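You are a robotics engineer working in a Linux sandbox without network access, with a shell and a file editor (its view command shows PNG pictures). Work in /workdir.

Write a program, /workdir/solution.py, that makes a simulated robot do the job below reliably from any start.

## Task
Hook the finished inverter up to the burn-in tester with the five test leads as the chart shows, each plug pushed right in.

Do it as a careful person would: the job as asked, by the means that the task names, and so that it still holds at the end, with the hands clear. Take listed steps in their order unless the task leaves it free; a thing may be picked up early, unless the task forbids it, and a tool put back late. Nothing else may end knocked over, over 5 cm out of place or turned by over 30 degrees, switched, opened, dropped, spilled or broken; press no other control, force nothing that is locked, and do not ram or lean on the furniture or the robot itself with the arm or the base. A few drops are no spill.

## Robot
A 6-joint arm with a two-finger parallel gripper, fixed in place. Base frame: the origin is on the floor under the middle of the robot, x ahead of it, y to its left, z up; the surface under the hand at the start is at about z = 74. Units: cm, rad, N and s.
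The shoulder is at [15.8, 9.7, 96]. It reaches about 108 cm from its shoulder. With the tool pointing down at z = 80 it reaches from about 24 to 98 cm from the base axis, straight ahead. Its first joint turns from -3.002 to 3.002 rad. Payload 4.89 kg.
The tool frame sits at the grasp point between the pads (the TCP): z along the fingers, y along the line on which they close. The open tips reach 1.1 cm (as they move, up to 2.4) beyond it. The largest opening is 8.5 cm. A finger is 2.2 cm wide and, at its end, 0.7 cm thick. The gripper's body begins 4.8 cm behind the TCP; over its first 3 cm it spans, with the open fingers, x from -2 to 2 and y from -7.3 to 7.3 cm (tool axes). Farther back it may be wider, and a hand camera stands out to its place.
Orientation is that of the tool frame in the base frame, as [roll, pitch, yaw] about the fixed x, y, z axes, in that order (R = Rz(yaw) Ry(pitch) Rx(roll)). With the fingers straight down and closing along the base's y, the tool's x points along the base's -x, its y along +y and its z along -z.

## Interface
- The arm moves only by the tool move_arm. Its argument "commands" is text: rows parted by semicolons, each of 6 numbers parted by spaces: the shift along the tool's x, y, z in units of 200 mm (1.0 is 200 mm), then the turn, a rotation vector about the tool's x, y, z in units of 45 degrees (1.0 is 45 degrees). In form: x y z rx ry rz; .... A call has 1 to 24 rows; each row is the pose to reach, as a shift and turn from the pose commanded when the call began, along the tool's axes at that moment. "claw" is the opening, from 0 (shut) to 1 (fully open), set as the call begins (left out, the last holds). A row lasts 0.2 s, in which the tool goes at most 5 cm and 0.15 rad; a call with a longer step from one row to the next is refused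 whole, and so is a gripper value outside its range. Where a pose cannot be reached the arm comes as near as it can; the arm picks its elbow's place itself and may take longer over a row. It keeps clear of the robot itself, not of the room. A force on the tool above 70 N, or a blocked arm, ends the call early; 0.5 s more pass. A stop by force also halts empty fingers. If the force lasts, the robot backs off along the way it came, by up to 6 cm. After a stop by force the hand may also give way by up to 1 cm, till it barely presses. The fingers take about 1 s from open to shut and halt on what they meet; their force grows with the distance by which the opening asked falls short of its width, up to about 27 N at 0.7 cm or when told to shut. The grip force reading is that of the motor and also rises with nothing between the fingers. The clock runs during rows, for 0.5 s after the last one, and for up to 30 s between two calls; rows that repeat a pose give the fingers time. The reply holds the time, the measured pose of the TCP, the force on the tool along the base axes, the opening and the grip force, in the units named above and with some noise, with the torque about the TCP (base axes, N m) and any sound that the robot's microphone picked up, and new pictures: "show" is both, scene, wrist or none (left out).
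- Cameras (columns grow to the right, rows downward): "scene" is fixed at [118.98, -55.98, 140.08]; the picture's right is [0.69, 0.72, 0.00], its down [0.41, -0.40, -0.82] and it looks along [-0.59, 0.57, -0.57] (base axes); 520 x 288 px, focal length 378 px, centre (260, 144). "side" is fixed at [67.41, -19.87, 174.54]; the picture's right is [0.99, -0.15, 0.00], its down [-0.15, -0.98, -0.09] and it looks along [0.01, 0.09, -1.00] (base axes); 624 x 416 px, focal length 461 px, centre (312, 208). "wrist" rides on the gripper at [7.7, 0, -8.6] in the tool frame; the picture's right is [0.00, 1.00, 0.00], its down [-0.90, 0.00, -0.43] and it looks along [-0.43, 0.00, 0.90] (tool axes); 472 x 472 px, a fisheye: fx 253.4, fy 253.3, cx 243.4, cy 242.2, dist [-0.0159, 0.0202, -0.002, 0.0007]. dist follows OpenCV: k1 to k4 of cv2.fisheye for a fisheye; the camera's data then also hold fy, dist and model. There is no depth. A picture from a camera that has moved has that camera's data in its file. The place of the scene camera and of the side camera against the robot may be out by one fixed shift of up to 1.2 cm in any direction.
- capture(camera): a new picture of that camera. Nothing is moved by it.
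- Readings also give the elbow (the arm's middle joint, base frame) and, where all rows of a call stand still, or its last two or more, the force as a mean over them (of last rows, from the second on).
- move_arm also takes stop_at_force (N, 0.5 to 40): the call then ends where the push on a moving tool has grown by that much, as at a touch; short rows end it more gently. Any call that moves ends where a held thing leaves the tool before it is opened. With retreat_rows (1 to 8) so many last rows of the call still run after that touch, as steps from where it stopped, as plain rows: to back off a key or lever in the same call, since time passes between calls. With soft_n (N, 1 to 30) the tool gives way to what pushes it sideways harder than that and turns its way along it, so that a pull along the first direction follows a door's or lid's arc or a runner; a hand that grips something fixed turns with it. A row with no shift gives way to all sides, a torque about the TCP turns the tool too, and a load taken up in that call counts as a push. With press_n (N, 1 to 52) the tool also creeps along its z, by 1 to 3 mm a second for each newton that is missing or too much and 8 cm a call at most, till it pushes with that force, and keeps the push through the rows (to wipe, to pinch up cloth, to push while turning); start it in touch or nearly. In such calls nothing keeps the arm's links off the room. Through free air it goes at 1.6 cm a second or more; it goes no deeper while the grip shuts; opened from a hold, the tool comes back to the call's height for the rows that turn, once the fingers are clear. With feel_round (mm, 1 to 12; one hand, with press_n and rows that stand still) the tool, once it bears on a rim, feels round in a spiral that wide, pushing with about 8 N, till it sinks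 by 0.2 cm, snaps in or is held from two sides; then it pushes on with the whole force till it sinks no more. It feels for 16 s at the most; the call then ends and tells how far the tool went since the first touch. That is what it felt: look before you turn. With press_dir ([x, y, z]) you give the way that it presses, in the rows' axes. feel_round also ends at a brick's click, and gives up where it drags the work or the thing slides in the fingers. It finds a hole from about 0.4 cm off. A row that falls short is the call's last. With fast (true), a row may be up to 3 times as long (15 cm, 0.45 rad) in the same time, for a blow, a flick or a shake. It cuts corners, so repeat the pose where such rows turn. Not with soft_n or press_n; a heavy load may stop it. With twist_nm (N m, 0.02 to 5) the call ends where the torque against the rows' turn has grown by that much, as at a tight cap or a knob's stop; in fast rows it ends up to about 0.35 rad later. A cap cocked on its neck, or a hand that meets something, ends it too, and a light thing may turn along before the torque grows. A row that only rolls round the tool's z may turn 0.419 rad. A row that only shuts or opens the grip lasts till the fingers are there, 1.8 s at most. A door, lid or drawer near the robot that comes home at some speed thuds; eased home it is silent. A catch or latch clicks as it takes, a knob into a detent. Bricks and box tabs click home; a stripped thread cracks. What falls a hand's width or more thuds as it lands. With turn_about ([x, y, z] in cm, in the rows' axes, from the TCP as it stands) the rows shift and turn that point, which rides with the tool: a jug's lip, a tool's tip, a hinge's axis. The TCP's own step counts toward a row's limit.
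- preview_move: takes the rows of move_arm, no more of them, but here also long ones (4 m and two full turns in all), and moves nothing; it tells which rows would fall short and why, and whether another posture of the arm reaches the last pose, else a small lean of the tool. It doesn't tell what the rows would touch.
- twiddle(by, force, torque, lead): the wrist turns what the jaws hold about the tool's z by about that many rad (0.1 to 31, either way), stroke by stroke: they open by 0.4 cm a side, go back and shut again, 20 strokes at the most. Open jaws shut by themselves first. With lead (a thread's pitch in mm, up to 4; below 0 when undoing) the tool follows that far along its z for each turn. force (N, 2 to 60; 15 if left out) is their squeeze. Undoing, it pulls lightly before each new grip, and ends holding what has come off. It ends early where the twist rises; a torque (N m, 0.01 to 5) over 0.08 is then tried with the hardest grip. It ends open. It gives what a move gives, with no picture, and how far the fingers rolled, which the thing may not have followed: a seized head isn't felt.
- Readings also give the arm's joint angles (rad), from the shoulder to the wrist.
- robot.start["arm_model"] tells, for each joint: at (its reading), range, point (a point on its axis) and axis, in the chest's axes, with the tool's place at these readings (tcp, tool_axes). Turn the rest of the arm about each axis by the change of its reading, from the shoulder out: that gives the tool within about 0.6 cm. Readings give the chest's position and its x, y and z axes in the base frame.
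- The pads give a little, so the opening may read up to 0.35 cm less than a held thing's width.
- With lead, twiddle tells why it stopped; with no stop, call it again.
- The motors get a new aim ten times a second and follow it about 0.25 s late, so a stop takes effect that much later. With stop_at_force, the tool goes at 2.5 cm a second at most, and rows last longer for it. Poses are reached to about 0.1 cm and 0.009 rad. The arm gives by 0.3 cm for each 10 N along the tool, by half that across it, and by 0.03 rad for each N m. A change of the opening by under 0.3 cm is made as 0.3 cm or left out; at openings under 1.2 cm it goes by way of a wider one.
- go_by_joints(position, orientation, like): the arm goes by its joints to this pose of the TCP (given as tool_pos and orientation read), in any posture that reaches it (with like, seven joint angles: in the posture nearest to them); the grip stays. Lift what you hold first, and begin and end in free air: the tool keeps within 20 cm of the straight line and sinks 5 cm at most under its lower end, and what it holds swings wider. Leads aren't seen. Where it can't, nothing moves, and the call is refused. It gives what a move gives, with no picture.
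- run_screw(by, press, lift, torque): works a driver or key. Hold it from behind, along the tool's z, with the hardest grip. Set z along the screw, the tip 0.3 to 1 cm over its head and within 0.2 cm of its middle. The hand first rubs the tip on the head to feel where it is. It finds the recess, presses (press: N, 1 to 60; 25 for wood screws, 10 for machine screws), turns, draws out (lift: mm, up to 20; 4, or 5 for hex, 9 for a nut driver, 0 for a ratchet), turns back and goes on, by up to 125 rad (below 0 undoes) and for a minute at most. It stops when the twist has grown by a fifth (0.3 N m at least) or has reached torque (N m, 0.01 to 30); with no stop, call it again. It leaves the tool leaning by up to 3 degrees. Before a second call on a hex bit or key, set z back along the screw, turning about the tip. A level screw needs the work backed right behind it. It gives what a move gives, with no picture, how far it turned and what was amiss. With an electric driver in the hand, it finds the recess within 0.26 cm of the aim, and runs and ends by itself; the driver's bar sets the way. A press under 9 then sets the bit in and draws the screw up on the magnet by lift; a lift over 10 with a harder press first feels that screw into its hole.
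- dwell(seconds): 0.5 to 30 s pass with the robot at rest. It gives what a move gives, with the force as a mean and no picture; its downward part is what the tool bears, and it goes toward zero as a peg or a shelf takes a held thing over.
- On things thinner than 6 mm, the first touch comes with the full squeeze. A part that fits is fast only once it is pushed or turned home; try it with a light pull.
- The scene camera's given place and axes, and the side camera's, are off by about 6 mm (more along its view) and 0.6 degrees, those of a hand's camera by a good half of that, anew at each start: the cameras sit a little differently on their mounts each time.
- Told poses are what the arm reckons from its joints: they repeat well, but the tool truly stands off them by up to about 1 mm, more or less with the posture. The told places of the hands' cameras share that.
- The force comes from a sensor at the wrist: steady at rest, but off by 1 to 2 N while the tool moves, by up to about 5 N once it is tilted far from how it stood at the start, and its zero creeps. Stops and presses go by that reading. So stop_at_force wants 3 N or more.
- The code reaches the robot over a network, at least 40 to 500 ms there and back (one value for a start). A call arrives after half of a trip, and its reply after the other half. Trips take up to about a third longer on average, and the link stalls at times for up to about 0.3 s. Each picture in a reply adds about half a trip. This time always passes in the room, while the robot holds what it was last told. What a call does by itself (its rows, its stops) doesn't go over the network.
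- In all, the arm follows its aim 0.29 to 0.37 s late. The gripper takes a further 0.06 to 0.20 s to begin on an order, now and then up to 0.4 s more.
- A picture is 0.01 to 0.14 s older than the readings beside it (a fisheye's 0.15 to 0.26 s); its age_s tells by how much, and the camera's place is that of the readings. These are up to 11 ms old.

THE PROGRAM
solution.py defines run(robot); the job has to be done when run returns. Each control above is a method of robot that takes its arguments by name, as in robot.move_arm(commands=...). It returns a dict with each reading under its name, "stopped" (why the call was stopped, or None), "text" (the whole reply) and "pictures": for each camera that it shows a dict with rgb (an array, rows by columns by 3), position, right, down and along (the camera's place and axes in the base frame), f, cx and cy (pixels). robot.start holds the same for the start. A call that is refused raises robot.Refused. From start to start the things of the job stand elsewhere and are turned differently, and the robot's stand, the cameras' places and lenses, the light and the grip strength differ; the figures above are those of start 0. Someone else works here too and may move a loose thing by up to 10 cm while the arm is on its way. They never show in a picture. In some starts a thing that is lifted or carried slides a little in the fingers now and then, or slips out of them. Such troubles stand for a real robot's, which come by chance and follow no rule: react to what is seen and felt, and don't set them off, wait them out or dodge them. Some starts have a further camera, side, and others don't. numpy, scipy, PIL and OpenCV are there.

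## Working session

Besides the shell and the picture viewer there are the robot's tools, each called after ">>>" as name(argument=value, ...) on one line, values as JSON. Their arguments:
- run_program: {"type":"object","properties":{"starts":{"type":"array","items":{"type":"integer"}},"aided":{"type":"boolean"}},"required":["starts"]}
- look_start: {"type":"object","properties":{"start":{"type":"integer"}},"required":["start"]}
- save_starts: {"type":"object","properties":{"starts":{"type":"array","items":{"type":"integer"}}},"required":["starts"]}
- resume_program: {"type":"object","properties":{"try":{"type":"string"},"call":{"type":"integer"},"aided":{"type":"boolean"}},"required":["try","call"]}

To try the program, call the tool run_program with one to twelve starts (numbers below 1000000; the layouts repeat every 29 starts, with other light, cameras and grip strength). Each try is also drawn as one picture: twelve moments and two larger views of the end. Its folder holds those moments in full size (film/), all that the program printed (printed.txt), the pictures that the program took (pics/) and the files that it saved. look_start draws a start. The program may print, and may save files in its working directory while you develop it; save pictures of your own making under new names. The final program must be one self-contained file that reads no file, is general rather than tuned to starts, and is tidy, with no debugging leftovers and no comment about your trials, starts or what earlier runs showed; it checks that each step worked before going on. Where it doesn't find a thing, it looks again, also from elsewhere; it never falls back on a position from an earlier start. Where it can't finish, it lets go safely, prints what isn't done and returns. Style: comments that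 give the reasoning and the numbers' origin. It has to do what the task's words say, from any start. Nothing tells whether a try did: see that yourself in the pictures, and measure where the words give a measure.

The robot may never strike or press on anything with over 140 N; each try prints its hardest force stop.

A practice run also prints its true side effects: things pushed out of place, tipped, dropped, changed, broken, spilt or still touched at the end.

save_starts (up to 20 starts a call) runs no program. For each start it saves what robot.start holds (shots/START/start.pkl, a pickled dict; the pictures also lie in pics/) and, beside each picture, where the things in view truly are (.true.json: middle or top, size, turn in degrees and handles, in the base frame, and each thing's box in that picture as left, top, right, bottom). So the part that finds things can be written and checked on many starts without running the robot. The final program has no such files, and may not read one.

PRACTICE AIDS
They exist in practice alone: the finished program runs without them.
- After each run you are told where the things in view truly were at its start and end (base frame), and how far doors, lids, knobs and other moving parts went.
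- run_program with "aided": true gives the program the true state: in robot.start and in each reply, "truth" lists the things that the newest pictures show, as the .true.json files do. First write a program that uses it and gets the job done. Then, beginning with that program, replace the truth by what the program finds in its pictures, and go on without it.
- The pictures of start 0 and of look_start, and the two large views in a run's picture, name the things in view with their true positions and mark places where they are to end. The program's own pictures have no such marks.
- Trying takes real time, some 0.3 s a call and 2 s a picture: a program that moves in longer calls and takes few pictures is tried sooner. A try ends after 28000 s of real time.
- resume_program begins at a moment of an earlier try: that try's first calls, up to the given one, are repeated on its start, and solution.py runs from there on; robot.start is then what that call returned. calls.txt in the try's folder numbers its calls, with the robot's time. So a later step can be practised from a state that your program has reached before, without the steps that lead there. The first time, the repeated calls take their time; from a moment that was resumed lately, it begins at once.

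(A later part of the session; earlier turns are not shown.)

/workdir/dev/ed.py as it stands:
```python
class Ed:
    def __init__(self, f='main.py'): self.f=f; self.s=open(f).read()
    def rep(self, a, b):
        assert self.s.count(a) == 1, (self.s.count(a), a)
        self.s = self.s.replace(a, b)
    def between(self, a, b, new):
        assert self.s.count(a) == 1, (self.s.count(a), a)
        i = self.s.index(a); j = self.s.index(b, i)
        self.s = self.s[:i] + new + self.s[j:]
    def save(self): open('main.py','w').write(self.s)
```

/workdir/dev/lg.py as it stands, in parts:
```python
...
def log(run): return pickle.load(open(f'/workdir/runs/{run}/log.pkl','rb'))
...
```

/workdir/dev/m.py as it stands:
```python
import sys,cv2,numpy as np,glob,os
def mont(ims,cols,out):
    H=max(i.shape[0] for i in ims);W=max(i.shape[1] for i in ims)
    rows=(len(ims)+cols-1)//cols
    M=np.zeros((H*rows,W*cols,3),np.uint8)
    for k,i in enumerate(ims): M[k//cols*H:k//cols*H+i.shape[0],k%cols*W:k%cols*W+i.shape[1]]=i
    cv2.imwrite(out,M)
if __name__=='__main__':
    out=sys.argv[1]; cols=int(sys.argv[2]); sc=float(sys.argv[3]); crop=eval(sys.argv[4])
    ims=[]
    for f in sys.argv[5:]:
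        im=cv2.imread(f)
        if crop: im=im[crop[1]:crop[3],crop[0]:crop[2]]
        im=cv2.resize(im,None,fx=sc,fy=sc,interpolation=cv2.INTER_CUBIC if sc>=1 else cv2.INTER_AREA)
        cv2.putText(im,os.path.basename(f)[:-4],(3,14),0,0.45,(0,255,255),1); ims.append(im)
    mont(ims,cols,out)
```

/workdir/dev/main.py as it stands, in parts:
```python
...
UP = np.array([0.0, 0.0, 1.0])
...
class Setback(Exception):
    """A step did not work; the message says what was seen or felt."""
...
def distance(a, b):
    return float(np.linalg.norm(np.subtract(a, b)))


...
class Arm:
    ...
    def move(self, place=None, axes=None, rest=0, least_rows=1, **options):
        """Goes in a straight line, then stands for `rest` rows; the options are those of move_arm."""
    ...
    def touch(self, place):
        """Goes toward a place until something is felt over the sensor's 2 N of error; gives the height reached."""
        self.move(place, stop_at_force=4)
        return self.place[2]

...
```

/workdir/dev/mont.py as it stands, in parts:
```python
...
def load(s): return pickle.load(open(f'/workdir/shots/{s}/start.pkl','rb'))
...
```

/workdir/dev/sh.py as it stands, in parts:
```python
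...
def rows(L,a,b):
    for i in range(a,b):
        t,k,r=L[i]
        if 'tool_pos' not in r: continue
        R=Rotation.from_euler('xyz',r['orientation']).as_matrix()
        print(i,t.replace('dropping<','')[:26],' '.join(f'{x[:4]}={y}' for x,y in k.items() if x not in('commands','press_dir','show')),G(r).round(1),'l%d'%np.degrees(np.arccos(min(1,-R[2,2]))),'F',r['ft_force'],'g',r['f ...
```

```bash
cd /workdir && sed -n 960,1340p dev/main.py; cat dev/force.py dev/spy.py dev/lean.py
```

```text
                raise Setback("it slipped out of the fingers")
            if self.arm.held.lean <= -10:       # the fingers hide the rings; the search has just seen them
                return
            seen = plug.box.follow(view)
            if (plug.index in seen or len(seen) >= 3) and distance(plug.socket, expected) < 1.0:
                return
            if len(seen) < 3:       # from higher up the whole box shows
                plug.box.follow(self.look(self.arm.aim[0] + 6 * UP))
        raise Setback("its socket was not found")

    def push_in(self, plug, forces):
        """Feels the pin into the socket, presses with rising forces until it snaps home, and lets go."""
        if not (self.arm.holds_plug() and self.can_go_in(self.arm.held)):
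            raise Setback("it is held awkwardly and is first laid on its box")
        grip = self.upright_grip(plug)
        self.hover(plug, grip)
        self.arm.snapped = False
        depth = self.find_hole(plug.socket - grip.tip)
        if depth > PLUG_PIN + 0.6 or not self.arm.holds_plug():
            raise Setback("it gave way in the fingers")
        stands = depth > 0.9 or self.rock_in(plug, grip, min(1.1 - depth, 0.45))
        self.arm.press_home(forces)     # this also rights a plug that still slants a little
        if not (stands or self.arm.snapped):
            raise Setback("the pin jams in the hole")
        plug.home = self.arm.snapped
        self.arm.move(claw=CLAW)
        self.arm.rise_to(self.carry_z)

    def find_hole(self, mouth):
        """How deep the pin gets under a light push; with the grip point at `mouth` it should be level with the panel.

        The spiral is only for a pin that is in the hole's mouth. On the panel it would drag a slanting plug askew.
        """
        self.arm.touch(mouth + 2.0 * UP)
        if self.arm.stopped:        # under 0.6 cm of its body are then left between the pads
            raise Setback("it has slid too far in the fingers")
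        proud = self.arm.feel(mouth - 0.8 * UP) - mouth[2]
        if proud < -0.2:
            self.arm.press_down(LIGHT_PUSH, 9, feel_round=4)
            if self.arm.stopped and self.arm.place[2] < mouth[2] - 0.25:
                return mouth[2] - self.arm.place[2]
        return self.tap_about(mouth + max(proud, 0) * UP)

    def tap_about(self, mouth):
        """Searches by taps, mainly along the line on which a pin swings between the pads; gives the pin's depth.

        A pin drops by 0.2 cm or more within 0.15 cm of the hole, so taps 0.2 cm apart do not skip it.
        They push the plug back little by little, so only the last five tell the panel's level.
        """
        line, across = swing_line(self.arm.axes), self.arm.axes[:, 1]
        offsets = itertools.product(range(-10, 11), (-1, 0, 1))
        taps, level = [], mouth[2]
        for u, v in sorted(offsets, key=lambda offset: abs(offset[0]) + 5 * abs(offset[1])):
            taps = [*taps[-4:], self.arm.tap(np.r_[(mouth + 0.2 * (u * line + v * across))[:2], level])]
            lowest, level = min(taps, key=itemgetter(2)), statistics.median_high(tap[2] for tap in taps)
            if lowest[2] < level - 0.18:
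                if lowest is not taps[-1]:
                    self.arm.tap(np.r_[lowest[:2], level])
                self.arm.press_down(LIGHT_PUSH, 7)
                return level - self.arm.place[2]
        raise Setback("the pin did not find the hole")

    def rock_in(self, plug, grip, needed):
        """Tilts the hand about the pin until a plug that has turned between the pads sinks on by `needed`.

        A pin enters 0.5 cm at any slant, but under a light push it sinks to 1.3 cm only within 4 degrees.
        Gives whether it did; if not, the hand ends at the tilt where the pin got deepest.
        """
        pin = plug.socket - 0.5 * UP
        lever = self.arm.axes.T @ (pin - self.arm.place)
        tried = [(0.0, grip.axes)]

        def sinks_at(axes):
            caught = pin - axes @ lever
            self.arm.travel(self.arm.place + 2.5 * UP, rest=2)
            self.arm.travel(caught + 2.0 * UP, axes, rest=1)
            touch = self.arm.feel(caught - 1.0 * UP)
            self.arm.press_down(LIGHT_PUSH, 7)
            gain = caught[2] - self.arm.place[2]
            tried.append((gain, axes))
            return self.arm.snapped or gain > needed or touch - self.arm.place[2] > 0.45

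        # A plug that slips turns about its middle, 2.7 cm from the tip. Leaning by over 40 the camera is too low.
        swung = (pin - self.arm.place - grip.tip) @ swing_line(grip.axes)
        likely = math.degrees(math.asin(np.clip(swung / 2.7, -1, 1)))
        tilted = [grip.axes @ turn([0, 1, 0], tilt) for tilt in likely + np.array([0, -7, 7, -14, 14])
                  if -MOST_LEAN - 7 <= self.arm.held.lean - tilt <= 40]
        return (self.arm.snapped
                or any(sinks_at(axes) for axes in tilted if overreach(pin - axes @ lever, axes) <= 1)
                or sinks_at(max(tried, key=itemgetter(0))[1]))

    def press_on_top(self, plug, aside=np.zeros(3)):
        """Pushes a plug that stands proud right in with the shut fingertips, where it cannot slide.

        A slanting one would jam, so its top, `aside` of the socket, is first drawn upright.
        """
        axes = within_reach(plug.socket, hand_axes(self.bench_heading(0)))
        seated = plug.socket + PLUG_BODY * UP - FINGERTIP * axes[:, 2]
        plug.home = self.arm.snapped = False
        self.arm.travel([*(seated + aside)[:2], self.carry_z], axes, claw=0, rest=4)
        self.arm.touch(seated + aside - 0.6 * UP)
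        if self.arm.stopped and distance(self.arm.place[:2], (seated + aside)[:2]) < 1.0:     # and not thrown aside
            if aside.any():
                self.arm.press_down(8, 3)
                self.arm.press_down(8, 3, shift=-aside)
            self.arm.press_home([20, 30, 40, 48])       # the firmest push fit takes 45 N
            # One that was home already makes no sound; one that has yet to snap stands 0.5 cm proud.
            plug.home = self.arm.snapped or -0.4 < self.arm.place[2] - seated[2] < 0.2
        self.arm.rise_to(self.carry_z)
        if not plug.home:
            plug.misses += 1
            raise Setback("it does not sit in its socket")

    # ------------------------------------------------------------ a stray plug

    def views_round(self, place, offsets, span):
        """Views of places on the panels' level, at offsets from `place` along the row and toward the chart."""
        self.arm.rise_to(self.carry_z, claw=CLAW)
        return [self.look_at(np.r_[place[:2], self.panel_z] + u * self.along + v * self.back,
                             self.bench_heading(-75), span) for u, v in offsets]

    def scan(self, shift=0):
        """Six views that show each part of the bench at least twice."""
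        offsets = np.array([(-17, -13), (-17, 0), (0, 0), (0, -13), (18, -13), (18, 0)])
        views = self.views_round(self.centre, offsets + shift, 26)
        for box in self.boxes:
            box.follow(min(views, key=lambda view: distance(view.pose()[0], box.places.mean(0))))
        return views

    def close_up(self, plug, place):
        """Views from four sides, slanting enough to show how the plug tilts."""
        return Sighting(self.views_round(place, [(-10, -2), (0, -7), (9, -2), (0, 6)], 18), plug.colour, self.hues)

    def standing_tops(self, colours=COLOURS):
        """The tops of the plugs that are in, and of those that still wait in their racks."""
        return [plug.socket + PLUG_BODY * UP if plug.home else plug.rack.top
                for colour in colours for plug in self.leads.get(colour, ()) if plug.home or not plug.tries]

    def search(self, plug):
        """The pose of a plug that is not where it should be."""
        def possible(pose):     # not another plug, not a dot on the chart, not sunk in a box as a ring seems to be
            on_ring = any(distance(pose.middle[:2], place[:2]) < 2.2 for box in self.boxes for place in box.places)
            body = np.linspace(pose.top, pose.top + PLUG_BODY * pose.axis, 5)
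            return (all(distance(point[:2], top[:2]) > 1.05 for point in body for top in lookalikes)
                    and (pose.middle - self.centre) @ self.back < 9.5
                    and not (on_ring and pose.middle[2] < self.panel_z + 0.3))

        lookalikes = self.standing_tops(COLOURS if plug.colour == "black" else [plug.colour])
        sighting = Sighting(self.scan(plug.tries % 3 - 1), plug.colour, self.hues)
        block = np.array([grid(self.centre - 11 * self.back + z * UP, 38, 21, 0.4, self.frame)
                          for z in np.arange(-BOX_HEIGHT - 0.8, PLUG_BODY, 0.4)])
        guesses = [guess for guess in map(sighting.fit, sighting.thick_spots(block)[:30]) if possible(guess)]
        best = None
        for _ in range(10):     # from close by a guess looks up to twice as clear as from afar
            guess = max(guesses, key=lambda pose: pose.score, default=None)
            if guess is None or 2 * guess.score < (best.score if best else SURE / 4):
                break
            guesses = [other_guess for other_guess in guesses if distance(other_guess.middle, guess.middle) > 2.5]
            pose = self.close_up(plug, guess.middle).fit(guess.middle)
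            if possible(pose) and pose.score > (best.score if best else SURE / 2):
                best = pose
        if best is None:
            raise Setback("it was not found")
        # The dip is seen to some 8 degrees. A plug comes to rest flat, or at 15 on its rim and the tip of its pin.
        dip = -math.degrees(math.asin(best.axis[2]))
        if -13 < dip < 24:
            axis = unit(compass(heading(best.axis)) - (dip > 8) * math.tan(math.radians(15)) * UP)
            return best._replace(top=best.middle - PLUG_BODY / 2 * axis, axis=axis)
        return best

    def obstacles(self):
        """Points on the chart and on the tops of the boxes, of the racks and of the plugs that stand in them."""
        def slab(places, *margins):
            local = np.array(places) @ self.frame.T
            low, high = local.min(0), local.max(0)
            return grid((low + high) / 2 @ self.frame, *(high - low)[:2] / 2 + margins, 0.3, self.frame)

        parts = [grid(self.centre + CHART_AT @ self.frame, 25, 20, 1.0, self.chart_axes)]
        # Both boxes are 14 cm deep, with their front rows 4 cm from the edge.
        parts += [slab(self.front_row(box) + 3 * self.back, 3.2, 7.0) for box in self.boxes]
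        parts += [slab([plug.rack.top - PLUG_BODY * UP for plug in side], 1.75) for side in zip(*self.leads.values())]
        parts += [slab([top], PLUG_R) for top in self.standing_tops()]
        return np.concatenate([part.reshape(-1, 3) for part in parts])

    def ways_to_grip(self, pose):
        """The ways to take a stray plug: by its body, its pin and its cable, the best first.

        Best is one with room for the hand, then one where both fingers reach equally far down, then one
        from which the plug can be held upright, unless the wrist's way there winds the cable round it.
        """
        sleeve = pose.top + SLEEVE_AT * pose.axis
        # A finger that so much as grazes the sleeve skews the plug or hooks it, so the sleeve gets a margin.
        points = np.r_[self.obstacles(), np.linspace(pose.top, pose.tip, 12),
                       sleeve + np.linspace(1.0, 2.4, 6)[:, None] * pose.cable + 0.8 * UP - 0.3 * pose.axis]
        # An upright plug may be leaning on the front of a box, so for it the fingers close along the row.
        toward_pin = heading(pose.axis + 0.25 * pose.axis[2] * self.back)

        def way(spot, yaw, lean, on_body):
            axes = within_reach(spot, hand_axes(allowed_yaw(spot, yaw), lean))
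            # The fingertips' lowest corner goes down to the plug's bed, or the pads would barely reach its axis.
            place = spot - FINGERTIP * axes[:, 2] + (FINGER_HALF * abs(axes[2, 0]) - PLUG_R) * UP
            fit = on_body and self.can_go_in(pose.seen_from(place, axes))
            roll = wrist_roll(spot, yaw)
            from_front = roll + wrap(heading(pose.cable) - yaw) - wrist_roll(spot, self.bench_heading(-90))
            return Way((crowding(points, place, axes), abs(axes[2, 1]) > 0.2, fit and abs(from_front) > 210,
                        not fit, abs(roll) > 100), place, axes)

        spots = [(pose.top + depth * pose.axis, toward_pin, depth < SLEEVE_AT) for depth in (1.3, 0.9, 4.4)]
        spots += [(sleeve + out * pose.cable, heading(pose.cable), False) for out in (2.1, 3.2)]
        spots += [(pose.middle, self.bench_heading(yaw), False) for yaw in (0, 90)]     # square to the boxes
        return sorted((min((way(spot, yaw + about, lean, on_body) for lean in (0, 13, 26, -20) for about in (0, 180)),
                           key=itemgetter(0)) for spot, yaw, on_body in spots), key=itemgetter(0))

    @staticmethod
    def can_go_in(held):
        """Whether the plug's pose in the hand is known and lets the hand, camera and all, clear the panel."""
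        return held.score >= SURE and -MOST_LEAN <= held.lean <= 25

    def pick_up(self, plug, pose):
        """Lifts a stray plug; each way that fails is followed by the next best."""
        ways = self.ways_to_grip(pose)
        for _ in ways:
            _, place, axes = ways[plug.misses % len(ways)]
            above = [*place[:2], self.carry_z]
            plug.misses += 1
            self.arm.travel(above, axes, claw=CLAW)
            self.arm.lower_to(place - 0.3 * UP)
            got_down = self.arm.place[2] < place[2] + 0.7
            if got_down:
                self.arm.shut_on(pose)
            self.arm.move(above, stop_at_force=MOST_PULL)
            if self.arm.stopped:
                self.let_go()
                raise Setback("what the fingers took was held fast or slipped away")
            if self.arm.holds_something():
                plug.misses = 0
                return
            if got_down:        # the fingers may have moved it, so it takes a new look
                break
        raise Setback("the fingers could not get hold of it")

    def free_spot(self, plug):
        """A place on the bare strip behind the front rows: between two sockets, near the plug's own."""
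        spots = [(a + b) / 2 + 4.7 * self.back for row in map(self.front_row, self.boxes) for a, b in zip(row, row[1:])
                 if min(distance((a + b) / 2, end) for end in row[[0, -1]]) > 2.4]      # else it may roll off
        partner = self.partner(plug)
        anchor = partner.socket if partner.home else partner.rack.top
        # It takes 4.5 cm for a plug and a finger, or to tell the plug from a ring of its colour.
        shunned = self.standing_tops() + [place for box in self.boxes for place, colour in zip(box.places, box.colours)
                                          if colour == plug.colour]
        return min(spots, key=lambda spot: (distance(spot, anchor) > distance(plug.rack.top, partner.rack.top),
                                            any(distance(spot[:2], place[:2]) < 4.5 for place in shunned),
                                            3 * distance(spot, plug.socket) + distance(spot, partner.socket)))

    def lay_aside(self, plug):
        """Carries the plug over a free spot and turns it so that it will lie well for the next grip.

        It may turn by 30 degrees as it settles. One that is held upright is tilted to the side where it is to fall.
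        """
        held, spot = self.arm.held, self.free_spot(plug)
        cable = heading(self.arm.axes @ held.cable)
        wanted = self.cable_heading(plug) + 20 * (plug.tries % 3 - 1)       # a little different each time

        def lying(toward, side):
            axis = compass(toward)
            return Pose(spot + PLUG_R * UP - PLUG_BODY / 2 * axis, axis, side * np.cross(UP, axis), 1.0)

        def landing(axes):      # the pin's heading, to 10 degrees, and the side that the cable is on
            return round(heading(axes @ held.axis), -1), np.sign(np.cross(axes @ held.axis, axes @ held.cable)[2])

        @functools.lru_cache(maxsize=None)
        def awkward(toward, side):
            return any(self.ways_to_grip(lying(toward, side))[0].drawbacks[:-1])

        def cost(axes):     # in degrees that the cable is off; with each try a good grip counts for more
            toward, side = landing(axes)
            risks = sum(awkward(wrap(toward + turned), side) for turned in range(-30, 31, 10))
            # Counted along the wrist's way, so that a whole turn of the cable does not pass for none.
            rolled = roll_between(spot, self.arm.axes, axes)
            off = wrap(cable - wanted) + rolled + wrap(heading(lying(toward, side).cable) - cable - rolled)
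            return abs(off) + 15 * (plug.tries + 1) * risks + 1000 * (abs(off) > 180)

        yaws = [yaw for yaw in range(-180, 180, 20) if abs(wrist_roll(spot, yaw)) < 150]
        axes = min((within_reach(spot, hand_axes(yaw, tilt, yaw + 90))
                    for yaw in yaws for tilt in ((-25, 25) if abs(held.lean) < 35 else (0,))), key=cost)
        self.arm.rise_to(self.carry_z)
        over_spot = [*(lying(*landing(axes)).tip - axes @ held.tip)[:2], self.carry_z]
        self.arm.travel(over_spot, axes, stop_at_force=MOST_PULL)

    def let_go(self):
        """Opens the hand safely: what it holds is first set down."""
        if self.arm.holds_something():
            self.arm.touch([*self.arm.place[:2], self.panel_z - BOX_HEIGHT])
        self.arm.move(claw=CLAW)
        self.arm.move([*self.arm.place[:2], max(self.arm.place[2], self.carry_z)])

    # ------------------------------------------------------------ all of it

    def connect(self, plug):
        """One try at getting a plug home, from wherever it is."""
        pose = self.sight_in_rack(plug) if plug.tries == 1 else self.search(plug)
        upright = pose.axis[2] < -0.92
        aside = (pose.middle - plug.socket) * [1, 1, 0]
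        if upright and np.linalg.norm(aside) < 1.0 and plug.misses < 3:
            self.press_on_top(plug, 1.6 * aside)        # the top is 1.6 times as high over the panel as the middle
        elif upright and distance(pose.top, plug.rack.top) < 1.5 and plug.tries % 3:
            self.draw_out(plug, pose)
            self.push_in(plug, [22, 30, 40])
        else:
            self.pick_up(plug, pose)
            self.push_in(plug, [])      # held from the side, it would turn under a firm push
        if not plug.home:
            self.press_on_top(plug)

    def connect_lead(self, ends):
        """While one end goes in the other is still racked, so the order with more slack is taken.

        The ends take turns after three tries: putting one in also draws a stray one to a new place.
        """
        order = min(ends, ends[::-1], key=lambda pair: distance(pair[0].socket, pair[1].rack.top))
        for plug in order * 3:
            for _ in range(3):
                if plug.home or plug.tries >= MOST_TRIES:
                    break
                plug.tries += 1
                try:
                    self.connect(plug)
                except (Setback, self.robot.Refused) as setback:
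                    print(f"The {plug.name}: {setback}.")
                    if self.arm.holds_something():
                        with contextlib.suppress(Setback):      # else it is set down where the hand is
                            self.lay_aside(plug)
                    self.let_go()

    def check(self):
        """Looks whether the plugs that went in still stand in their sockets; true if all ten do."""
        views = self.scan()
        for colour, ends in self.leads.items():
            for plug in ends:
                if plug.home and not Sighting(views, colour, self.hues).stands_in(plug.socket):
                    with contextlib.suppress(Setback):      # a touch settles it, and harms no plug that is in
                        self.press_on_top(plug)
        return all(plug.home for ends in self.leads.values() for plug in ends)

    def work(self):
        for shift in ([0, 0, 0], [2, -2, 2], [-2, 1, -2], [0, -3, 0]):
            try:
                self.survey(np.array(shift))
            except Setback as setback:
                print(f"Survey: {setback}.")
            if len(self.leads) == len(COLOURS):
                break
        for _ in range(3 if self.leads else 0):
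            # The lead nearest the boxes goes first, so that none is drawn across a racked one.
            for ends in sorted(self.leads.values(), key=lambda pair: -pair[0].rack.top @ self.back):
                self.connect_lead(ends)
            if self.check():
                break

    def report(self):
        undone = [f"{colour} lead" for colour in COLOURS if colour not in self.leads]
        undone += [plug.name for ends in self.leads.values() for plug in ends if not plug.home]
        print("Not done: " + ", ".join(undone) + "." if undone else "All five leads are plugged in.")


def run(robot):
    job = HookUp(robot)
    try:
        job.work()
    except (Setback, robot.Refused) as setback:
        print(f"Stopped: {setback}.")
        job.let_go()
    job.report()

_plain = run
class _Done(BaseException): pass
def run(robot):
    seed = int(abs(robot.start['pictures']['scene']['position'][0]) * 1000)
    rng = np.random.default_rng(seed)
    saved = draw, travel, search, connect = HookUp.draw_out, Arm.travel, HookUp.search, HookUp.connect
    plan = {(c, ['inverter', 'tester'][rng.integers(2)]): rng.uniform(0, 1) ** 1.5 * 2 for c in rng.choice(COLOURS, NDROPS, replace=False)}
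    state = dict(phase=None, extra=0)
    dropped = []; seen = []; note = Arm.note
    def noting(self, reply):
        T = reply.get('truth') or []
        seen.extend(T['things'] if isinstance(T, dict) else T); note(self, reply)
    Arm.note = noting
    slides = set(list(plan)[:NSLIDES]); shut = Arm.shut_on
    def shutting(self, pose):
        if not state.pop('slide', False): return shut(self, pose)
        p0, R0 = self.place, self.axes
        a, d = rng.uniform(3, 15) * rng.choice([-1, 1]), rng.uniform(0.1, 1.2)
        if np.hypot(*p0[:2]) > 90: a = -abs(a) * np.sign((R0 @ turn([0, 1, 0], 1))[2, 2] - R0[2, 2]) * -1
        travel(self, p0 + d * UP, R0 @ turn([0, 1, 0], a)); self.move(claw=0)
        self.held = pose.seen_from(p0, R0); print('FORCED SLIDE %.1f cm %d deg' % (d, a))
    Arm.shut_on = shutting
    def draw_out(self, plug, pose):
        state.update(phase=plan.pop((plug.colour, plug.box.name), None), count=0)
        if state['phase'] is not None:
            dropped.append(plug)
            if (plug.colour, plug.box.name) in slides: state.update(phase=None, slide=True)
        return draw(self, plug, pose)
    def dropping(self, place=None, axes=None, **kw):
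        if state['phase'] is not None and self.holds_plug():
            state['count'] += 1
            f = state['phase'] - (state['count'] - 2)
            if f < 1:
                state['phase'] = None; p0, R0 = self.aim
                R = R0 if axes is None else R0 @ Rotation.from_rotvec(f * Rotation.from_matrix(R0.T @ axes).as_rotvec()).as_matrix()
                travel(self, p0 + f * (np.array(place) - p0), R)
                self.move(claw=0.22, rest=2); self.move(claw=0)
                raise Setback('FORCED DROP')
        travel(self, place, axes, **kw)
    def searching(self, plug):
        seen.clear(); p = search(self, plug)
        print(' found', (p.middle - self.centre + [71, 5.2, 79.2]).round(1), 'tilt %d pin %d sc %.2f' % (np.degrees(np.arccos(-p.axis[2])), heading(p.axis), p.score), end=' ')
        c = p.top + 2.5 * p.axis
        t = min((t for t in seen if t['name'] == plug.colour + ' plug'), key=lambda t: distance(t['centre'], c), default=None)
        print('err %s z %.1f tilt %s' % ((c - t['centre']).round(2), t['centre'][2], t.get('tilt')) if t else '')
        return p
    def connecting(self, plug):
        state['extra'] += plug.tries > 1
        if state['extra'] > EXTRA: print('GAVE UP'); raise _Done
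        connect(self, plug)
        if plug.tries > 1: print(' HOME', plug.tries)
        if not plan and all(p.home for p in dropped): print('ALL RECOVERED'); raise _Done
    HookUp.draw_out, Arm.travel, HookUp.search, HookUp.connect = draw_out, dropping, searching, connecting
    try: _plain(robot)
    except _Done: pass
    finally: HookUp.draw_out, Arm.travel, HookUp.search, HookUp.connect = saved; Arm.shut_on = shut; Arm.note = note
NDROPS, NSLIDES, EXTRA = 5, 3, 9

_run = run
def run(robot):
    import pickle, inspect
    log = [('start', {}, robot.start)]
    class Spy:
        start = robot.start
        Refused = robot.Refused
        def __getattr__(self, name):
            def call(**kw):
                reply = getattr(robot, name)(**kw)
                fr = inspect.stack()[1:8]
                plug = next((f.frame.f_locals['plug'] for f in fr if 'plug' in f.frame.f_locals), None)
                tag = '<'.join(f.function for f in fr if f.function not in ('move', 'travel', 'run', 'work', '_run', '<module>'))
                log.append(((plug.colour + ' ' + plug.box.name[0].upper() + ' ' if plug else '') + tag, kw, reply))
                return reply
            return call
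    try:
        _run(Spy())
    finally:
        pickle.dump(log, open('log.pkl', 'wb'))

_run2 = run
def run(robot):
    import pickle
    dump = pickle.dump
    pickle.dump = lambda log, f: dump([(t, k, {x: y for x, y in r.items() if x != 'pictures'}) for t, k, r in log], f)
    try: _run2(robot)
    finally: pickle.dump = dump
```

```bash
cd /workdir/dev && sed -i 's/rng.uniform(3, 15) \* rng.choice/rng.uniform(3, 25) * rng.choice/' force.py && cat main.py force.py spy.py lean.py > ../solution.py && python -c "import ast;ast.parse(open('../solution.py').read())"
```

```text
(no output)
```

>>> run_program(starts=[420,424,401,407], aided=true)

```text
start 420: the program ran to its end; ended at 1053 s after 453 calls; force stops 0; side effects: none; picture: runs/070_start420/film.png
truly, at the start (base frame, cm): red test lead middle [69.0, -9.7, 75.1]; red plug middle [48.5, -9.8, 76.9], turned 0.0 degrees; red plug middle [89.5, -9.8, 76.9], turned 180.0 degrees; black test lead middle [69.0, -6.9, 75.0]; black plug middle [45.9, -7.1, 76.9], turned 0.0 degrees; black plug middle [92.1, -7.1, 76.9], turned 180.0 degrees; brown test lead middle [69.0, -4.3, 75.1]; brown plug middle [48.5, -4.4, 76.9], turned 0.0 degrees; brown plug middle [89.5, -4.4, 76.9], turned 180.0 degrees; blue test lead middle [69.0, -1.5, 75.0]; blue plug middle [45.9, -1.7, 76.9], turned 0.0 degrees; blue plug middle [92.1, -1.7, 76.9], turned -180.0 degrees; green test lead middle [69.0, 1.1, 75.1]; green plug middle [48.5, 1.0, 76.9], turned 0.0 degrees; green plug middle [89.5, 1.0, 76.9], turned 180.0 degrees
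truly, at the end (base frame, cm): red test lead middle [61.4, 4.1, 77.4]; red plug middle [47.9, 8.6, 79.9], turned -64.0 degrees; red plug middle [74.5, 14.8, 79.9], turned -148.0 degrees; black test lead middle [66.1, 1.8, 78.3]; black plug middle [52.1, 8.6, 79.9], turned -68.0 degrees; black plug middle [79.8, 14.8, 79.9], turned -137.0 degrees; brown test lead middle [70.2, 1.3, 76.6]; brown plug middle [56.3, 8.6, 80.0], turned -68.0 degrees; brown plug middle [85.2, 8.6, 79.9], turned -117.0 degrees; blue test lead middle [67.6, -0.8, 79.1]; blue plug middle [60.5, 8.6, 79.9], turned -71.0 degrees; blue plug middle [79.8, 8.6, 79.9], turned -147.0 degrees; green test lead middle [68.0, -0.2, 76.8]; green plug middle [64.7, 8.6, 79.9], turned -77.0 degrees; green plug middle [74.5, 8.6, 79.9], turned -105.0 degrees; burn-in tester middle [82.5, 11.6, 76.6], turned 0.0 degrees
FORCED SLIDE 0.8 cm -11 deg
The blue lead's plug for the tester: FORCED DROP.
 found [84.5  3.  80.3] tilt 75 pin -21 sc 0.57 err [-0.13 -0.1   0.14] z 80.0 tilt 75
 HOME 2
FORCED SLIDE 1.0 cm -17 deg
FORCED SLIDE 1.1 cm -9 deg
The red lead's plug for the tester: FORCED DROP.
 found [86.2 -2.2 74.7] tilt 90 pin -72 sc 0.41 err [-0.16  0.02  0.1 ] z 74.6 tilt 90
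The red lead's plug for the tester: the fingers could not get hold of it.
 found [86.3 -2.2 74.6] tilt 90 pin -72 sc 0.41 err [-0.13  0.    0.09] z 74.6 tilt 90
The red lead's plug for the tester: the fingers could not get hold of it.
 found [80.4 -5.  74.7] tilt 90 pin -74 sc 0.51 err [-0.19 -0.11  0.1 ] z 74.6 tilt 90
The red lead's plug for the tester: it is held awkwardly and is first laid on its box.
 found [58.7  8.4 79.9] tilt 90 pin -4 sc 0.62 err [-0.06 -0.04  0.17] z 79.8 tilt 90
 HOME 5
ALL RECOVERED

start 424: the program ran to its end; ended at 779 s after 331 calls; force stops 1, the hardest at 70 N; side effects: none; picture: runs/070_start424/film.png
truly, at the start (base frame, cm): red test lead middle [74.0, -4.7, 75.1]; red plug middle [53.5, -4.8, 76.9], turned 0.0 degrees; red plug middle [94.5, -4.8, 76.9], turned 180.0 degrees; black test lead middle [74.0, -2.0, 75.0]; black plug middle [50.9, -2.1, 76.9], turned 0.0 degrees; black plug middle [97.1, -2.1, 76.9], turned 180.0 degrees; brown test lead middle [74.0, 0.7, 75.1]; brown plug middle [53.5, 0.6, 76.9], turned 0.0 degrees; brown plug middle [94.5, 0.6, 76.9], turned 180.0 degrees; blue test lead middle [74.0, 3.4, 75.0]; blue plug middle [50.9, 3.3, 76.9], turned 0.0 degrees; blue plug middle [97.1, 3.3, 76.9], turned 180.0 degrees; green test lead middle [74.0, 6.1, 75.1]; green plug middle [53.5, 6.0, 76.9], turned 0.0 degrees; green plug middle [94.5, 6.0, 76.9], turned 180.0 degrees
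truly, at the end (base frame, cm): red test lead middle [67.1, 9.1, 77.3]; red plug middle [52.9, 13.6, 79.9], turned -37.0 degrees; red plug middle [79.5, 19.8, 79.9], turned -144.0 degrees; black test lead middle [72.4, 7.6, 77.5]; black plug middle [57.1, 13.6, 79.9], turned -60.0 degrees; black plug middle [84.8, 19.8, 79.9], turned -141.0 degrees; brown test lead middle [75.5, 6.0, 76.8]; brown plug middle [61.3, 13.6, 79.9], turned -69.0 degrees; brown plug middle [90.2, 13.6, 79.9], turned -114.0 degrees; blue test lead middle [73.1, 3.4, 76.9]; blue plug middle [65.5, 13.6, 79.9], turned -75.0 degrees; blue plug middle [84.8, 13.6, 79.9], turned -149.0 degrees; green test lead middle [74.3, 5.0, 76.3]; green plug middle [69.7, 13.6, 79.9], turned -80.0 degrees; green plug middle [79.5, 13.6, 79.9], turned -104.0 degrees; finished inverter middle [60.5, 16.6, 76.6], turned 0.0 degrees
FORCED SLIDE 0.9 cm 4 deg
The blue lead's plug for the tester: FORCED DROP.
 found [91.9 -2.4 76.9] tilt 90 pin -71 sc 0.51 err [ 0.03 -0.15  0.09] z 76.8 tilt 90
The blue lead's plug for the tester: it is held awkwardly and is first laid on its box.
 found [77.3  8.3 80.1] tilt 90 pin 3 sc 0.58 err [-0.02 -0.14  0.28] z 79.8 tilt 90
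 HOME 3
FORCED SLIDE 1.1 cm -8 deg
FORCED SLIDE 0.7 cm -9 deg
The red lead's plug for the inverter: FORCED DROP.
 found [ 45.6 -16.9  76.4] tilt 38 pin -44 sc 0.38 err [-0.07 -0.03 -0.13] z 75.8 tilt 46
 HOME 2
ALL RECOVERED

start 401: the program ran to its end; ended at 1128 s after 438 calls; force stops 0; side effects: none; picture: runs/070_start401/film.png
truly, at the start (base frame, cm): red test lead middle [74.0, -4.7, 75.1]; red plug middle [53.5, -4.8, 76.9], turned 0.0 degrees; red plug middle [94.5, -4.8, 76.9], turned 180.0 degrees; black test lead middle [74.0, -1.9, 75.0]; black plug middle [50.9, -2.1, 76.9], turned 0.0 degrees; black plug middle [97.1, -2.1, 76.9], turned 180.0 degrees; brown test lead middle [74.0, 0.7, 75.1]; brown plug middle [53.5, 0.6, 76.9], turned 0.0 degrees; brown plug middle [94.5, 0.6, 76.9], turned 180.0 degrees; blue test lead middle [74.0, 3.5, 75.0]; blue plug middle [50.9, 3.3, 76.9], turned 0.0 degrees; blue plug middle [97.1, 3.3, 76.9], turned -180.0 degrees; green test lead middle [74.0, 6.1, 75.1]; green plug middle [53.5, 6.0, 76.9], turned 0.0 degrees; green plug middle [94.5, 6.0, 76.9], turned 180.0 degrees; finished inverter middle [60.5, 16.6, 76.6], turned 0.0 degrees
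truly, at the end (base frame, cm): red test lead middle [68.4, 4.8, 76.4]; red plug middle [53.5, -4.8, 76.9], turned -1.0 degrees; red plug middle [79.5, 19.8, 80.0], turned -148.0 degrees; black test lead middle [69.6, 7.5, 77.8]; black plug middle [57.1, 13.6, 79.9], turned -79.0 degrees; black plug middle [84.8, 19.8, 79.9], turned -145.0 degrees; brown test lead middle [75.2, 5.7, 77.3]; brown plug middle [61.3, 13.6, 79.9], turned -69.0 degrees; brown plug middle [90.2, 13.6, 79.9], turned -110.0 degrees; blue test lead middle [75.2, 3.7, 76.1]; blue plug middle [65.5, 13.6, 79.9], turned -75.0 degrees; blue plug middle [84.8, 13.6, 79.9], turned -107.0 degrees; green test lead middle [74.4, 6.3, 76.5]; green plug middle [69.7, 13.6, 79.9], turned -33.0 degrees; green plug middle [79.5, 13.6, 79.9], turned -107.0 degrees; burn-in tester middle [87.5, 16.6, 76.6], turned 0.0 degrees
The green lead's plug for the inverter: FORCED DROP.
 found [48.5 -1.3 77.5] tilt 10 pin -100 sc 0.21 err [-0.04 -0.04  0.06] z 76.5 tilt 10
The green lead's plug for the inverter: the fingers could not get hold of it.
 found [48.6 -1.3 77.5] tilt 12 pin -105 sc 0.21 err [0.28 0.01 0.18] z 76.4 tilt 15
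The green lead's plug for the inverter: the fingers could not get hold of it.
 found [44.  -1.4 75.4] tilt 53 pin 15 sc 0.19 err [-0.19 -0.01 -0.36] z 75.1 tilt 66
The green lead's plug for the inverter: it is held awkwardly and is first laid on its box.
 found [62.5  9.8 79.9] tilt 90 pin 174 sc 0.48 err [ 0.06 -0.05  0.01] z 79.8 tilt 90
The green lead's plug for the inverter: what the fingers took was held fast or slipped away.
 found [62.5  9.8 79.9] tilt 90 pin 174 sc 0.48 err [ 0.12 -0.07  0.04] z 79.8 tilt 90
The green lead's plug for the inverter: it is held awkwardly and is first laid on its box.
 found [58.6  8.1 79.8] tilt 90 pin -167 sc 0.55 err [ 0.08  0.03 -0.1 ] z 79.8 tilt 90
 HOME 7
FORCED SLIDE 0.5 cm -8 deg
FORCED SLIDE 0.3 cm -3 deg
FORCED SLIDE 1.0 cm -10 deg
The red lead's plug for the tester: FORCED DROP.
 found [60.6  8.  79.8] tilt 90 pin 19 sc 0.59 err [-0.04  0.01 -0.07] z 79.8 tilt 90
 HOME 2
ALL RECOVERED

start 407: the program ran to its end; ended at 1348 s after 548 calls; force stops 0; side effects: none; picture: runs/070_start407/film.png
truly, at the start (base frame, cm): red test lead middle [69.0, -19.7, 75.1]; red plug middle [48.5, -19.8, 76.9], turned 0.0 degrees; red plug middle [89.5, -19.8, 76.9], turned 180.0 degrees; black test lead middle [69.0, -16.9, 75.0]; black plug middle [45.9, -17.1, 76.9], turned 0.0 degrees; black plug middle [92.1, -17.1, 76.9], turned 180.0 degrees; brown test lead middle [69.0, -14.3, 75.1]; brown plug middle [48.5, -14.4, 76.9], turned 0.0 degrees; brown plug middle [89.5, -14.4, 76.9], turned 180.0 degrees; blue test lead middle [69.0, -11.5, 75.0]; blue plug middle [45.9, -11.7, 76.9], turned 0.0 degrees; blue plug middle [92.1, -11.7, 76.9], turned -180.0 degrees; green test lead middle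 [69.0, -8.9, 75.1]; green plug middle [48.5, -9.0, 76.9], turned 0.0 degrees; green plug middle [89.5, -9.0, 76.9], turned 180.0 degrees; finished inverter middle [55.5, 1.6, 76.6], turned 0.0 degrees
truly, at the end (base frame, cm): red test lead middle [60.7, -6.3, 77.7]; red plug middle [47.9, -1.4, 79.9], turned -70.0 degrees; red plug middle [74.5, 4.8, 79.9], turned -143.0 degrees; black test lead middle [64.4, -7.5, 78.0]; black plug middle [52.1, -1.4, 79.9], turned -77.0 degrees; black plug middle [79.8, 4.8, 79.9], turned -146.0 degrees; brown test lead middle [73.2, -7.6, 77.7]; brown plug middle [56.3, -1.4, 79.9], turned -62.0 degrees; brown plug middle [85.2, -1.4, 79.9], turned -41.0 degrees; blue test lead middle [67.6, -11.3, 76.7]; blue plug middle [60.5, -1.4, 79.9], turned -82.0 degrees; blue plug middle [79.8, -1.4, 79.9], turned -149.0 degrees; green test lead middle [68.4, -10.3, 76.4]; green plug middle [64.7, -1.4, 79.9], turned -84.0 degrees; green plug middle [74.5, -1.4, 79.9], turned -97.0 degrees; finished inverter middle [55.5, 1.6, 76.6], turned 0.0 degrees
FORCED SLIDE 0.2 cm -23 deg
FORCED SLIDE 1.1 cm -24 deg
The blue lead's plug for the tester: the pin jams in the hole.
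 found [79.6  7.4 79.9] tilt 90 pin -20 sc 0.64 err [0.06 0.01 0.03] z 79.8 tilt 90
 HOME 2
The brown lead's plug for the tester: FORCED DROP.
 found [85.4 -1.3 77.2] tilt 24 pin -34 sc 0.31 err [0.02 0.   0.07] z 76.3 tilt 24
The brown lead's plug for the tester: the fingers could not get hold of it.
 found [ 90.9 -10.4  77.2] tilt 75 pin 100 sc 0.30 err [ 0.04 -0.11 -0.1 ] z 77.0 tilt 75
The brown lead's plug for the tester: it is held awkwardly and is first laid on its box.
 found [83.4  8.2 79.9] tilt 90 pin 173 sc 0.53 err [ 0.09 -0.02  0.1 ] z 79.8 tilt 90
The brown lead's plug for the tester: what the fingers took was held fast or slipped away.
 found [83.8  8.1 79.9] tilt 90 pin 175 sc 0.54 err [ 0.04 -0.06  0.01] z 79.8 tilt 90
The brown lead's plug for the tester: it is held awkwardly and is first laid on its box.
 found [82.8  8.4 79.9] tilt 90 pin -162 sc 0.50 err [ 0.1  -0.04  0.06] z 79.8 tilt 90
 HOME 6
The black lead's plug for the tester: FORCED DROP.
 found [62.   7.7 79.8] tilt 90 pin 37 sc 0.62 err [-0.06 -0.08 -0.01] z 79.8 tilt 90
The black lead's plug for the tester: it is held awkwardly and is first laid on its box.
 found [57.1  7.8 79.8] tilt 90 pin 16 sc 0.73 err [-0.   -0.04 -0.03] z 79.8 tilt 90
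 HOME 3
FORCED SLIDE 0.4 cm 6 deg
ALL RECOVERED
```

```bash
cd /workdir/dev && cp main_v11.py ../solution.py && cat lg.py sh.py && python - <<'E'
import pickle,numpy as np
L=pickle.load(open('../runs/070_start424/log.pkl','rb'))
for i,(t,k,r) in enumerate(L):
    s=str(r.get('stopped'))
    if 'force' in s.lower() and ('70' in s or 'above' in s or 'limit' in s): print(i,t,s)
from collections import Counter
import re
print(Counter(re.sub(r'[\d.]+','#',str(r.get('stopped')))[:80] for t,k,r in L))
E
```

```text
import pickle,numpy as np,cv2,sys
from m import mont
from scipy.spatial.transform import Rotation
np.set_printoptions(precision=2,suppress=True,linewidth=220)
def log(run): return pickle.load(open(f'/workdir/runs/{run}/log.pkl','rb'))
def G(r): return np.array(r['tool_pos'])+Rotation.from_euler('xyz',r['orientation']).as_matrix()[:,2]
def bgr(r,cam='wrist'): return r['pictures'][cam]['rgb'][:,:,::-1].copy()
def show(L,a=0,b=None,pref=''):
    for i,(t,k,r) in list(enumerate(L))[a:b]:
        if 'tool_pos' in r and t.startswith(pref):
            print(i,t[:44],{x:y for x,y in k.items() if x not in('commands','press_dir')},'t%.0f'%r['time'],G(r),'F',r['ft_force'],'gap',r['finger_gap'],r['gripper_force'],r.get('heard',''),r.get('the tool went since the first touch',''),(r['stopped'] or '')[:50])
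if __name__=='__main__':
    show(log(sys.argv[1]),int(sys.argv[2]),int(sys.argv[3]))
from lg import *
def rows(L,a,b):
    for i in range(a,b):
        t,k,r=L[i]
        if 'tool_pos' not in r: continue
        R=Rotation.from_euler('xyz',r['orientation']).as_matrix()
        print(i,t.replace('dropping<','')[:26],' '.join(f'{x[:4]}={y}' for x,y in k.items() if x not in('commands','press_dir','show')),G(r).round(1),'l%d'%np.degrees(np.arccos(min(1,-R[2,2]))),'F',r['ft_force'],'g',r['finger_gap'],r['gripper_force'],r.get('heard',''),(r['stopped'] or '')[15:40])
107 blue T touch<lower_to<pick_up<connect<connecting<connect_lead stopped in row 3: the force on the tool passed its limit at 70 N (the readings are from after the stop); the commanded pose is now the measured one
Counter({'None': 278, 'stopped in row #: the force on the tool changed by as much as was asked; the com': 48, 'stopped in row #: it sank and bears again, or is held from two sides; the comman': 5, 'stopped in row #: the force on the tool passed its limit at # N (the readings ar': 1})
```

```bash
cd /workdir/dev && python - <<'E'
from sh import *
L=log('070_start424')
rows(L,100,118)
print(L[107][1]); print(L[107][2]['text'])
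E
```

```text
100 look<look_at<views_round<s  [90.   7.1 94.2] l24 F [0.8, -1.0, -1.8] g 3.0 0.1  
101 blue T rise_to<views_round claw=0.35 [90.   7.1 94.2] l24 F [0.9, -1.0, -1.9] g 3.0 0.1  
102 blue T look<look_at<views_  [85.5 -2.2 87.4] l21 F [0.5, 0.5, -1.0] g 3.0 0.1  
103 blue T look<look_at<views_  [94.9 -7.1 87.4] l24 F [0.7, 0.0, -1.5] g 3.0 0.0  
104 blue T look<look_at<views_  [104.   -2.4  87.2] l24 F [0.4, 0.0, -1.6] g 3.0 0.1  
105 blue T look<look_at<views_  [95.2  5.5 87. ] l24 F [1.0, -0.4, -1.5] g 3.0 0.0  
106 blue T pick_up<connect<con claw=0.35 [97.7  4.8 87.4] l2 F [0.5, 0.0, -1.2] g 3.0 0.1  
107 blue T touch<lower_to<pick stop=4 [97.7  4.8 77.7] l2 F [-0.7, -0.1, 1.2] g 3.0 0.1  3: the force on the tool 
108 blue T lower_to<pick_up<co  [97.7  4.8 77.7] l2 F [0.1, 0.1, 0.2] g 3.0 0.2  
109 blue T shut_on<shutting<pi claw=0 [97.7  4.8 77.7] l2 F [-0.4, 0.0, -0.2] g 0.41 35.2  
110 blue T pick_up<connect<con stop=10 [97.6  4.7 87.5] l2 F [0.4, 0.0, -1.1] g 0.41 35.2  
111 blue T rise_to<lay_aside<c  [97.6  4.7 87.5] l2 F [0.5, 0.1, -1.1] g 0.41 35.2  
112 blue T lay_aside<connect_l stop=10 [84.9 18.1 87.5] l0 F [0.1, -0.8, -0.7] g 0.41 35.3  
113 blue T touch<let_go<connec stop=4 [84.9 18.1 80.7] l0 F [0.0, -0.9, 0.2] g 0.41 34.9  3: the force on the tool 
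114 blue T let_go<connect_lead claw=0.35 [84.9 18.1 80.7] l0 F [-0.4, -0.4, -0.3] g 3.0 0.1  
115 blue T let_go<connect_lead  [84.9 18.1 87.5] l0 F [-0.3, 0.3, -1.1] g 3.0 0.0  
116 blue T rise_to<views_round claw=0.35 [84.9 18.1 87.5] l0 F [-0.6, 0.2, -1.1] g 3.0 0.1  
117 look<look_at<views_round<s  [61.5 -6.2 95.1] l7 F [-0.1, 0.1, -0.5] g 3.0 0.2  
{'commands': '0.00201 -0.00718 0.17087 0.00000 0.00000 0.00000;0.00402 -0.01437 0.34174 0.00000 0.00000 0.00000;0.00603 -0.02155 0.51261 0.00000 0.00000 0.00000', 'stop_at_force': 4}
time: 239.2
tool_pos: [97.62, 4.78, 78.68]
orientation: [3.101, 0.011, 1.888]
ft_force: [-0.7, -0.1, 1.2]
ft_torque: [0.0, 0.0, 0.0]
finger_gap: 3.0
gripper_force: 0.1
joint angles: [-0.096, 1.295, 0.0, 0.408, 1.744, 1.564, 1.157]
elbow: [46.78, -3.2, 107.57]
joints allow a turn about the tool's z of: [1.745, -4.189]
chest position: [0.02, -0.0, 96.0]
chest axes: [[1.0, 0.0, 0.0], [0.0, 1.0, 0.0], [0.0, 0.0, 1.0]]
stops so far: 1, the hardest at 70 N
stopped in row 3: the force on the tool passed its limit at 70 N (the readings are from after the stop); the commanded pose is now the measured one
```

```bash
cd /workdir/dev && python - <<'E'
from ed import Ed
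e=Ed()
e.rep('''        """Goes toward a place until something is felt over the sensor's 2 N of error; gives the height reached."""
        self.move(place, stop_at_force=4)
        return self.place[2]

    def feel(self, place):
        """A slow touch, for a pin. The arm stops 0.3 s late, which at full speed swings a slanting plug further."""
        self.move(place, least_rows=24, stop_at_force=4)
        return self.place[2]
''','''        """Goes toward a place until something is felt over the sensor's 2 N of error; gives the height reached.

        The arm stops 0.3 s late, which at speed ends in a knock or swings a slanting plug further.
        At 3.2 cm in a call of 24 rows it overruns by 0.2 cm at most.
        """
        legs = math.ceil(distance(self.aim[0], place) / 3.2)
        for goal in np.linspace(self.aim[0], place, legs + 1)[1:]:
            self.move(goal, least_rows=24, stop_at_force=4)
            if self.stopped:
                break
        return self.place[2]
''')
e.rep("        self.feel(place - 0.9 * UP)","        self.touch(place - 0.9 * UP)")
e.rep('''        self.arm.touch(mouth + 2.0 * UP)
        if self.arm.stopped:        # under 0.6 cm of its body are then left between the pads
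            raise Setback("it has slid too far in the fingers")
        proud = self.arm.feel(mouth - 0.8 * UP) - mouth[2]
''','''        proud = self.arm.touch(mouth - 0.8 * UP) - mouth[2]
        if proud > 2.0:     # under 0.6 cm of its body are then left between the pads
            raise Setback("it has slid too far in the fingers")
''')
e.rep("touch = self.arm.feel(caught - 1.0 * UP)","touch = self.arm.touch(caught - 1.0 * UP)")
e.save()
E
grep -n "feel" main.py; awk 'length>120' main.py; python -m pyflakes main.py 2>&1 | head; cp main.py main_v13.py; cat main.py force.py spy.py lean.py > ../solution.py
```

```text
1000:            self.arm.press_down(LIGHT_PUSH, 9, feel_round=4)
python3.13: No module named pyflakes
```

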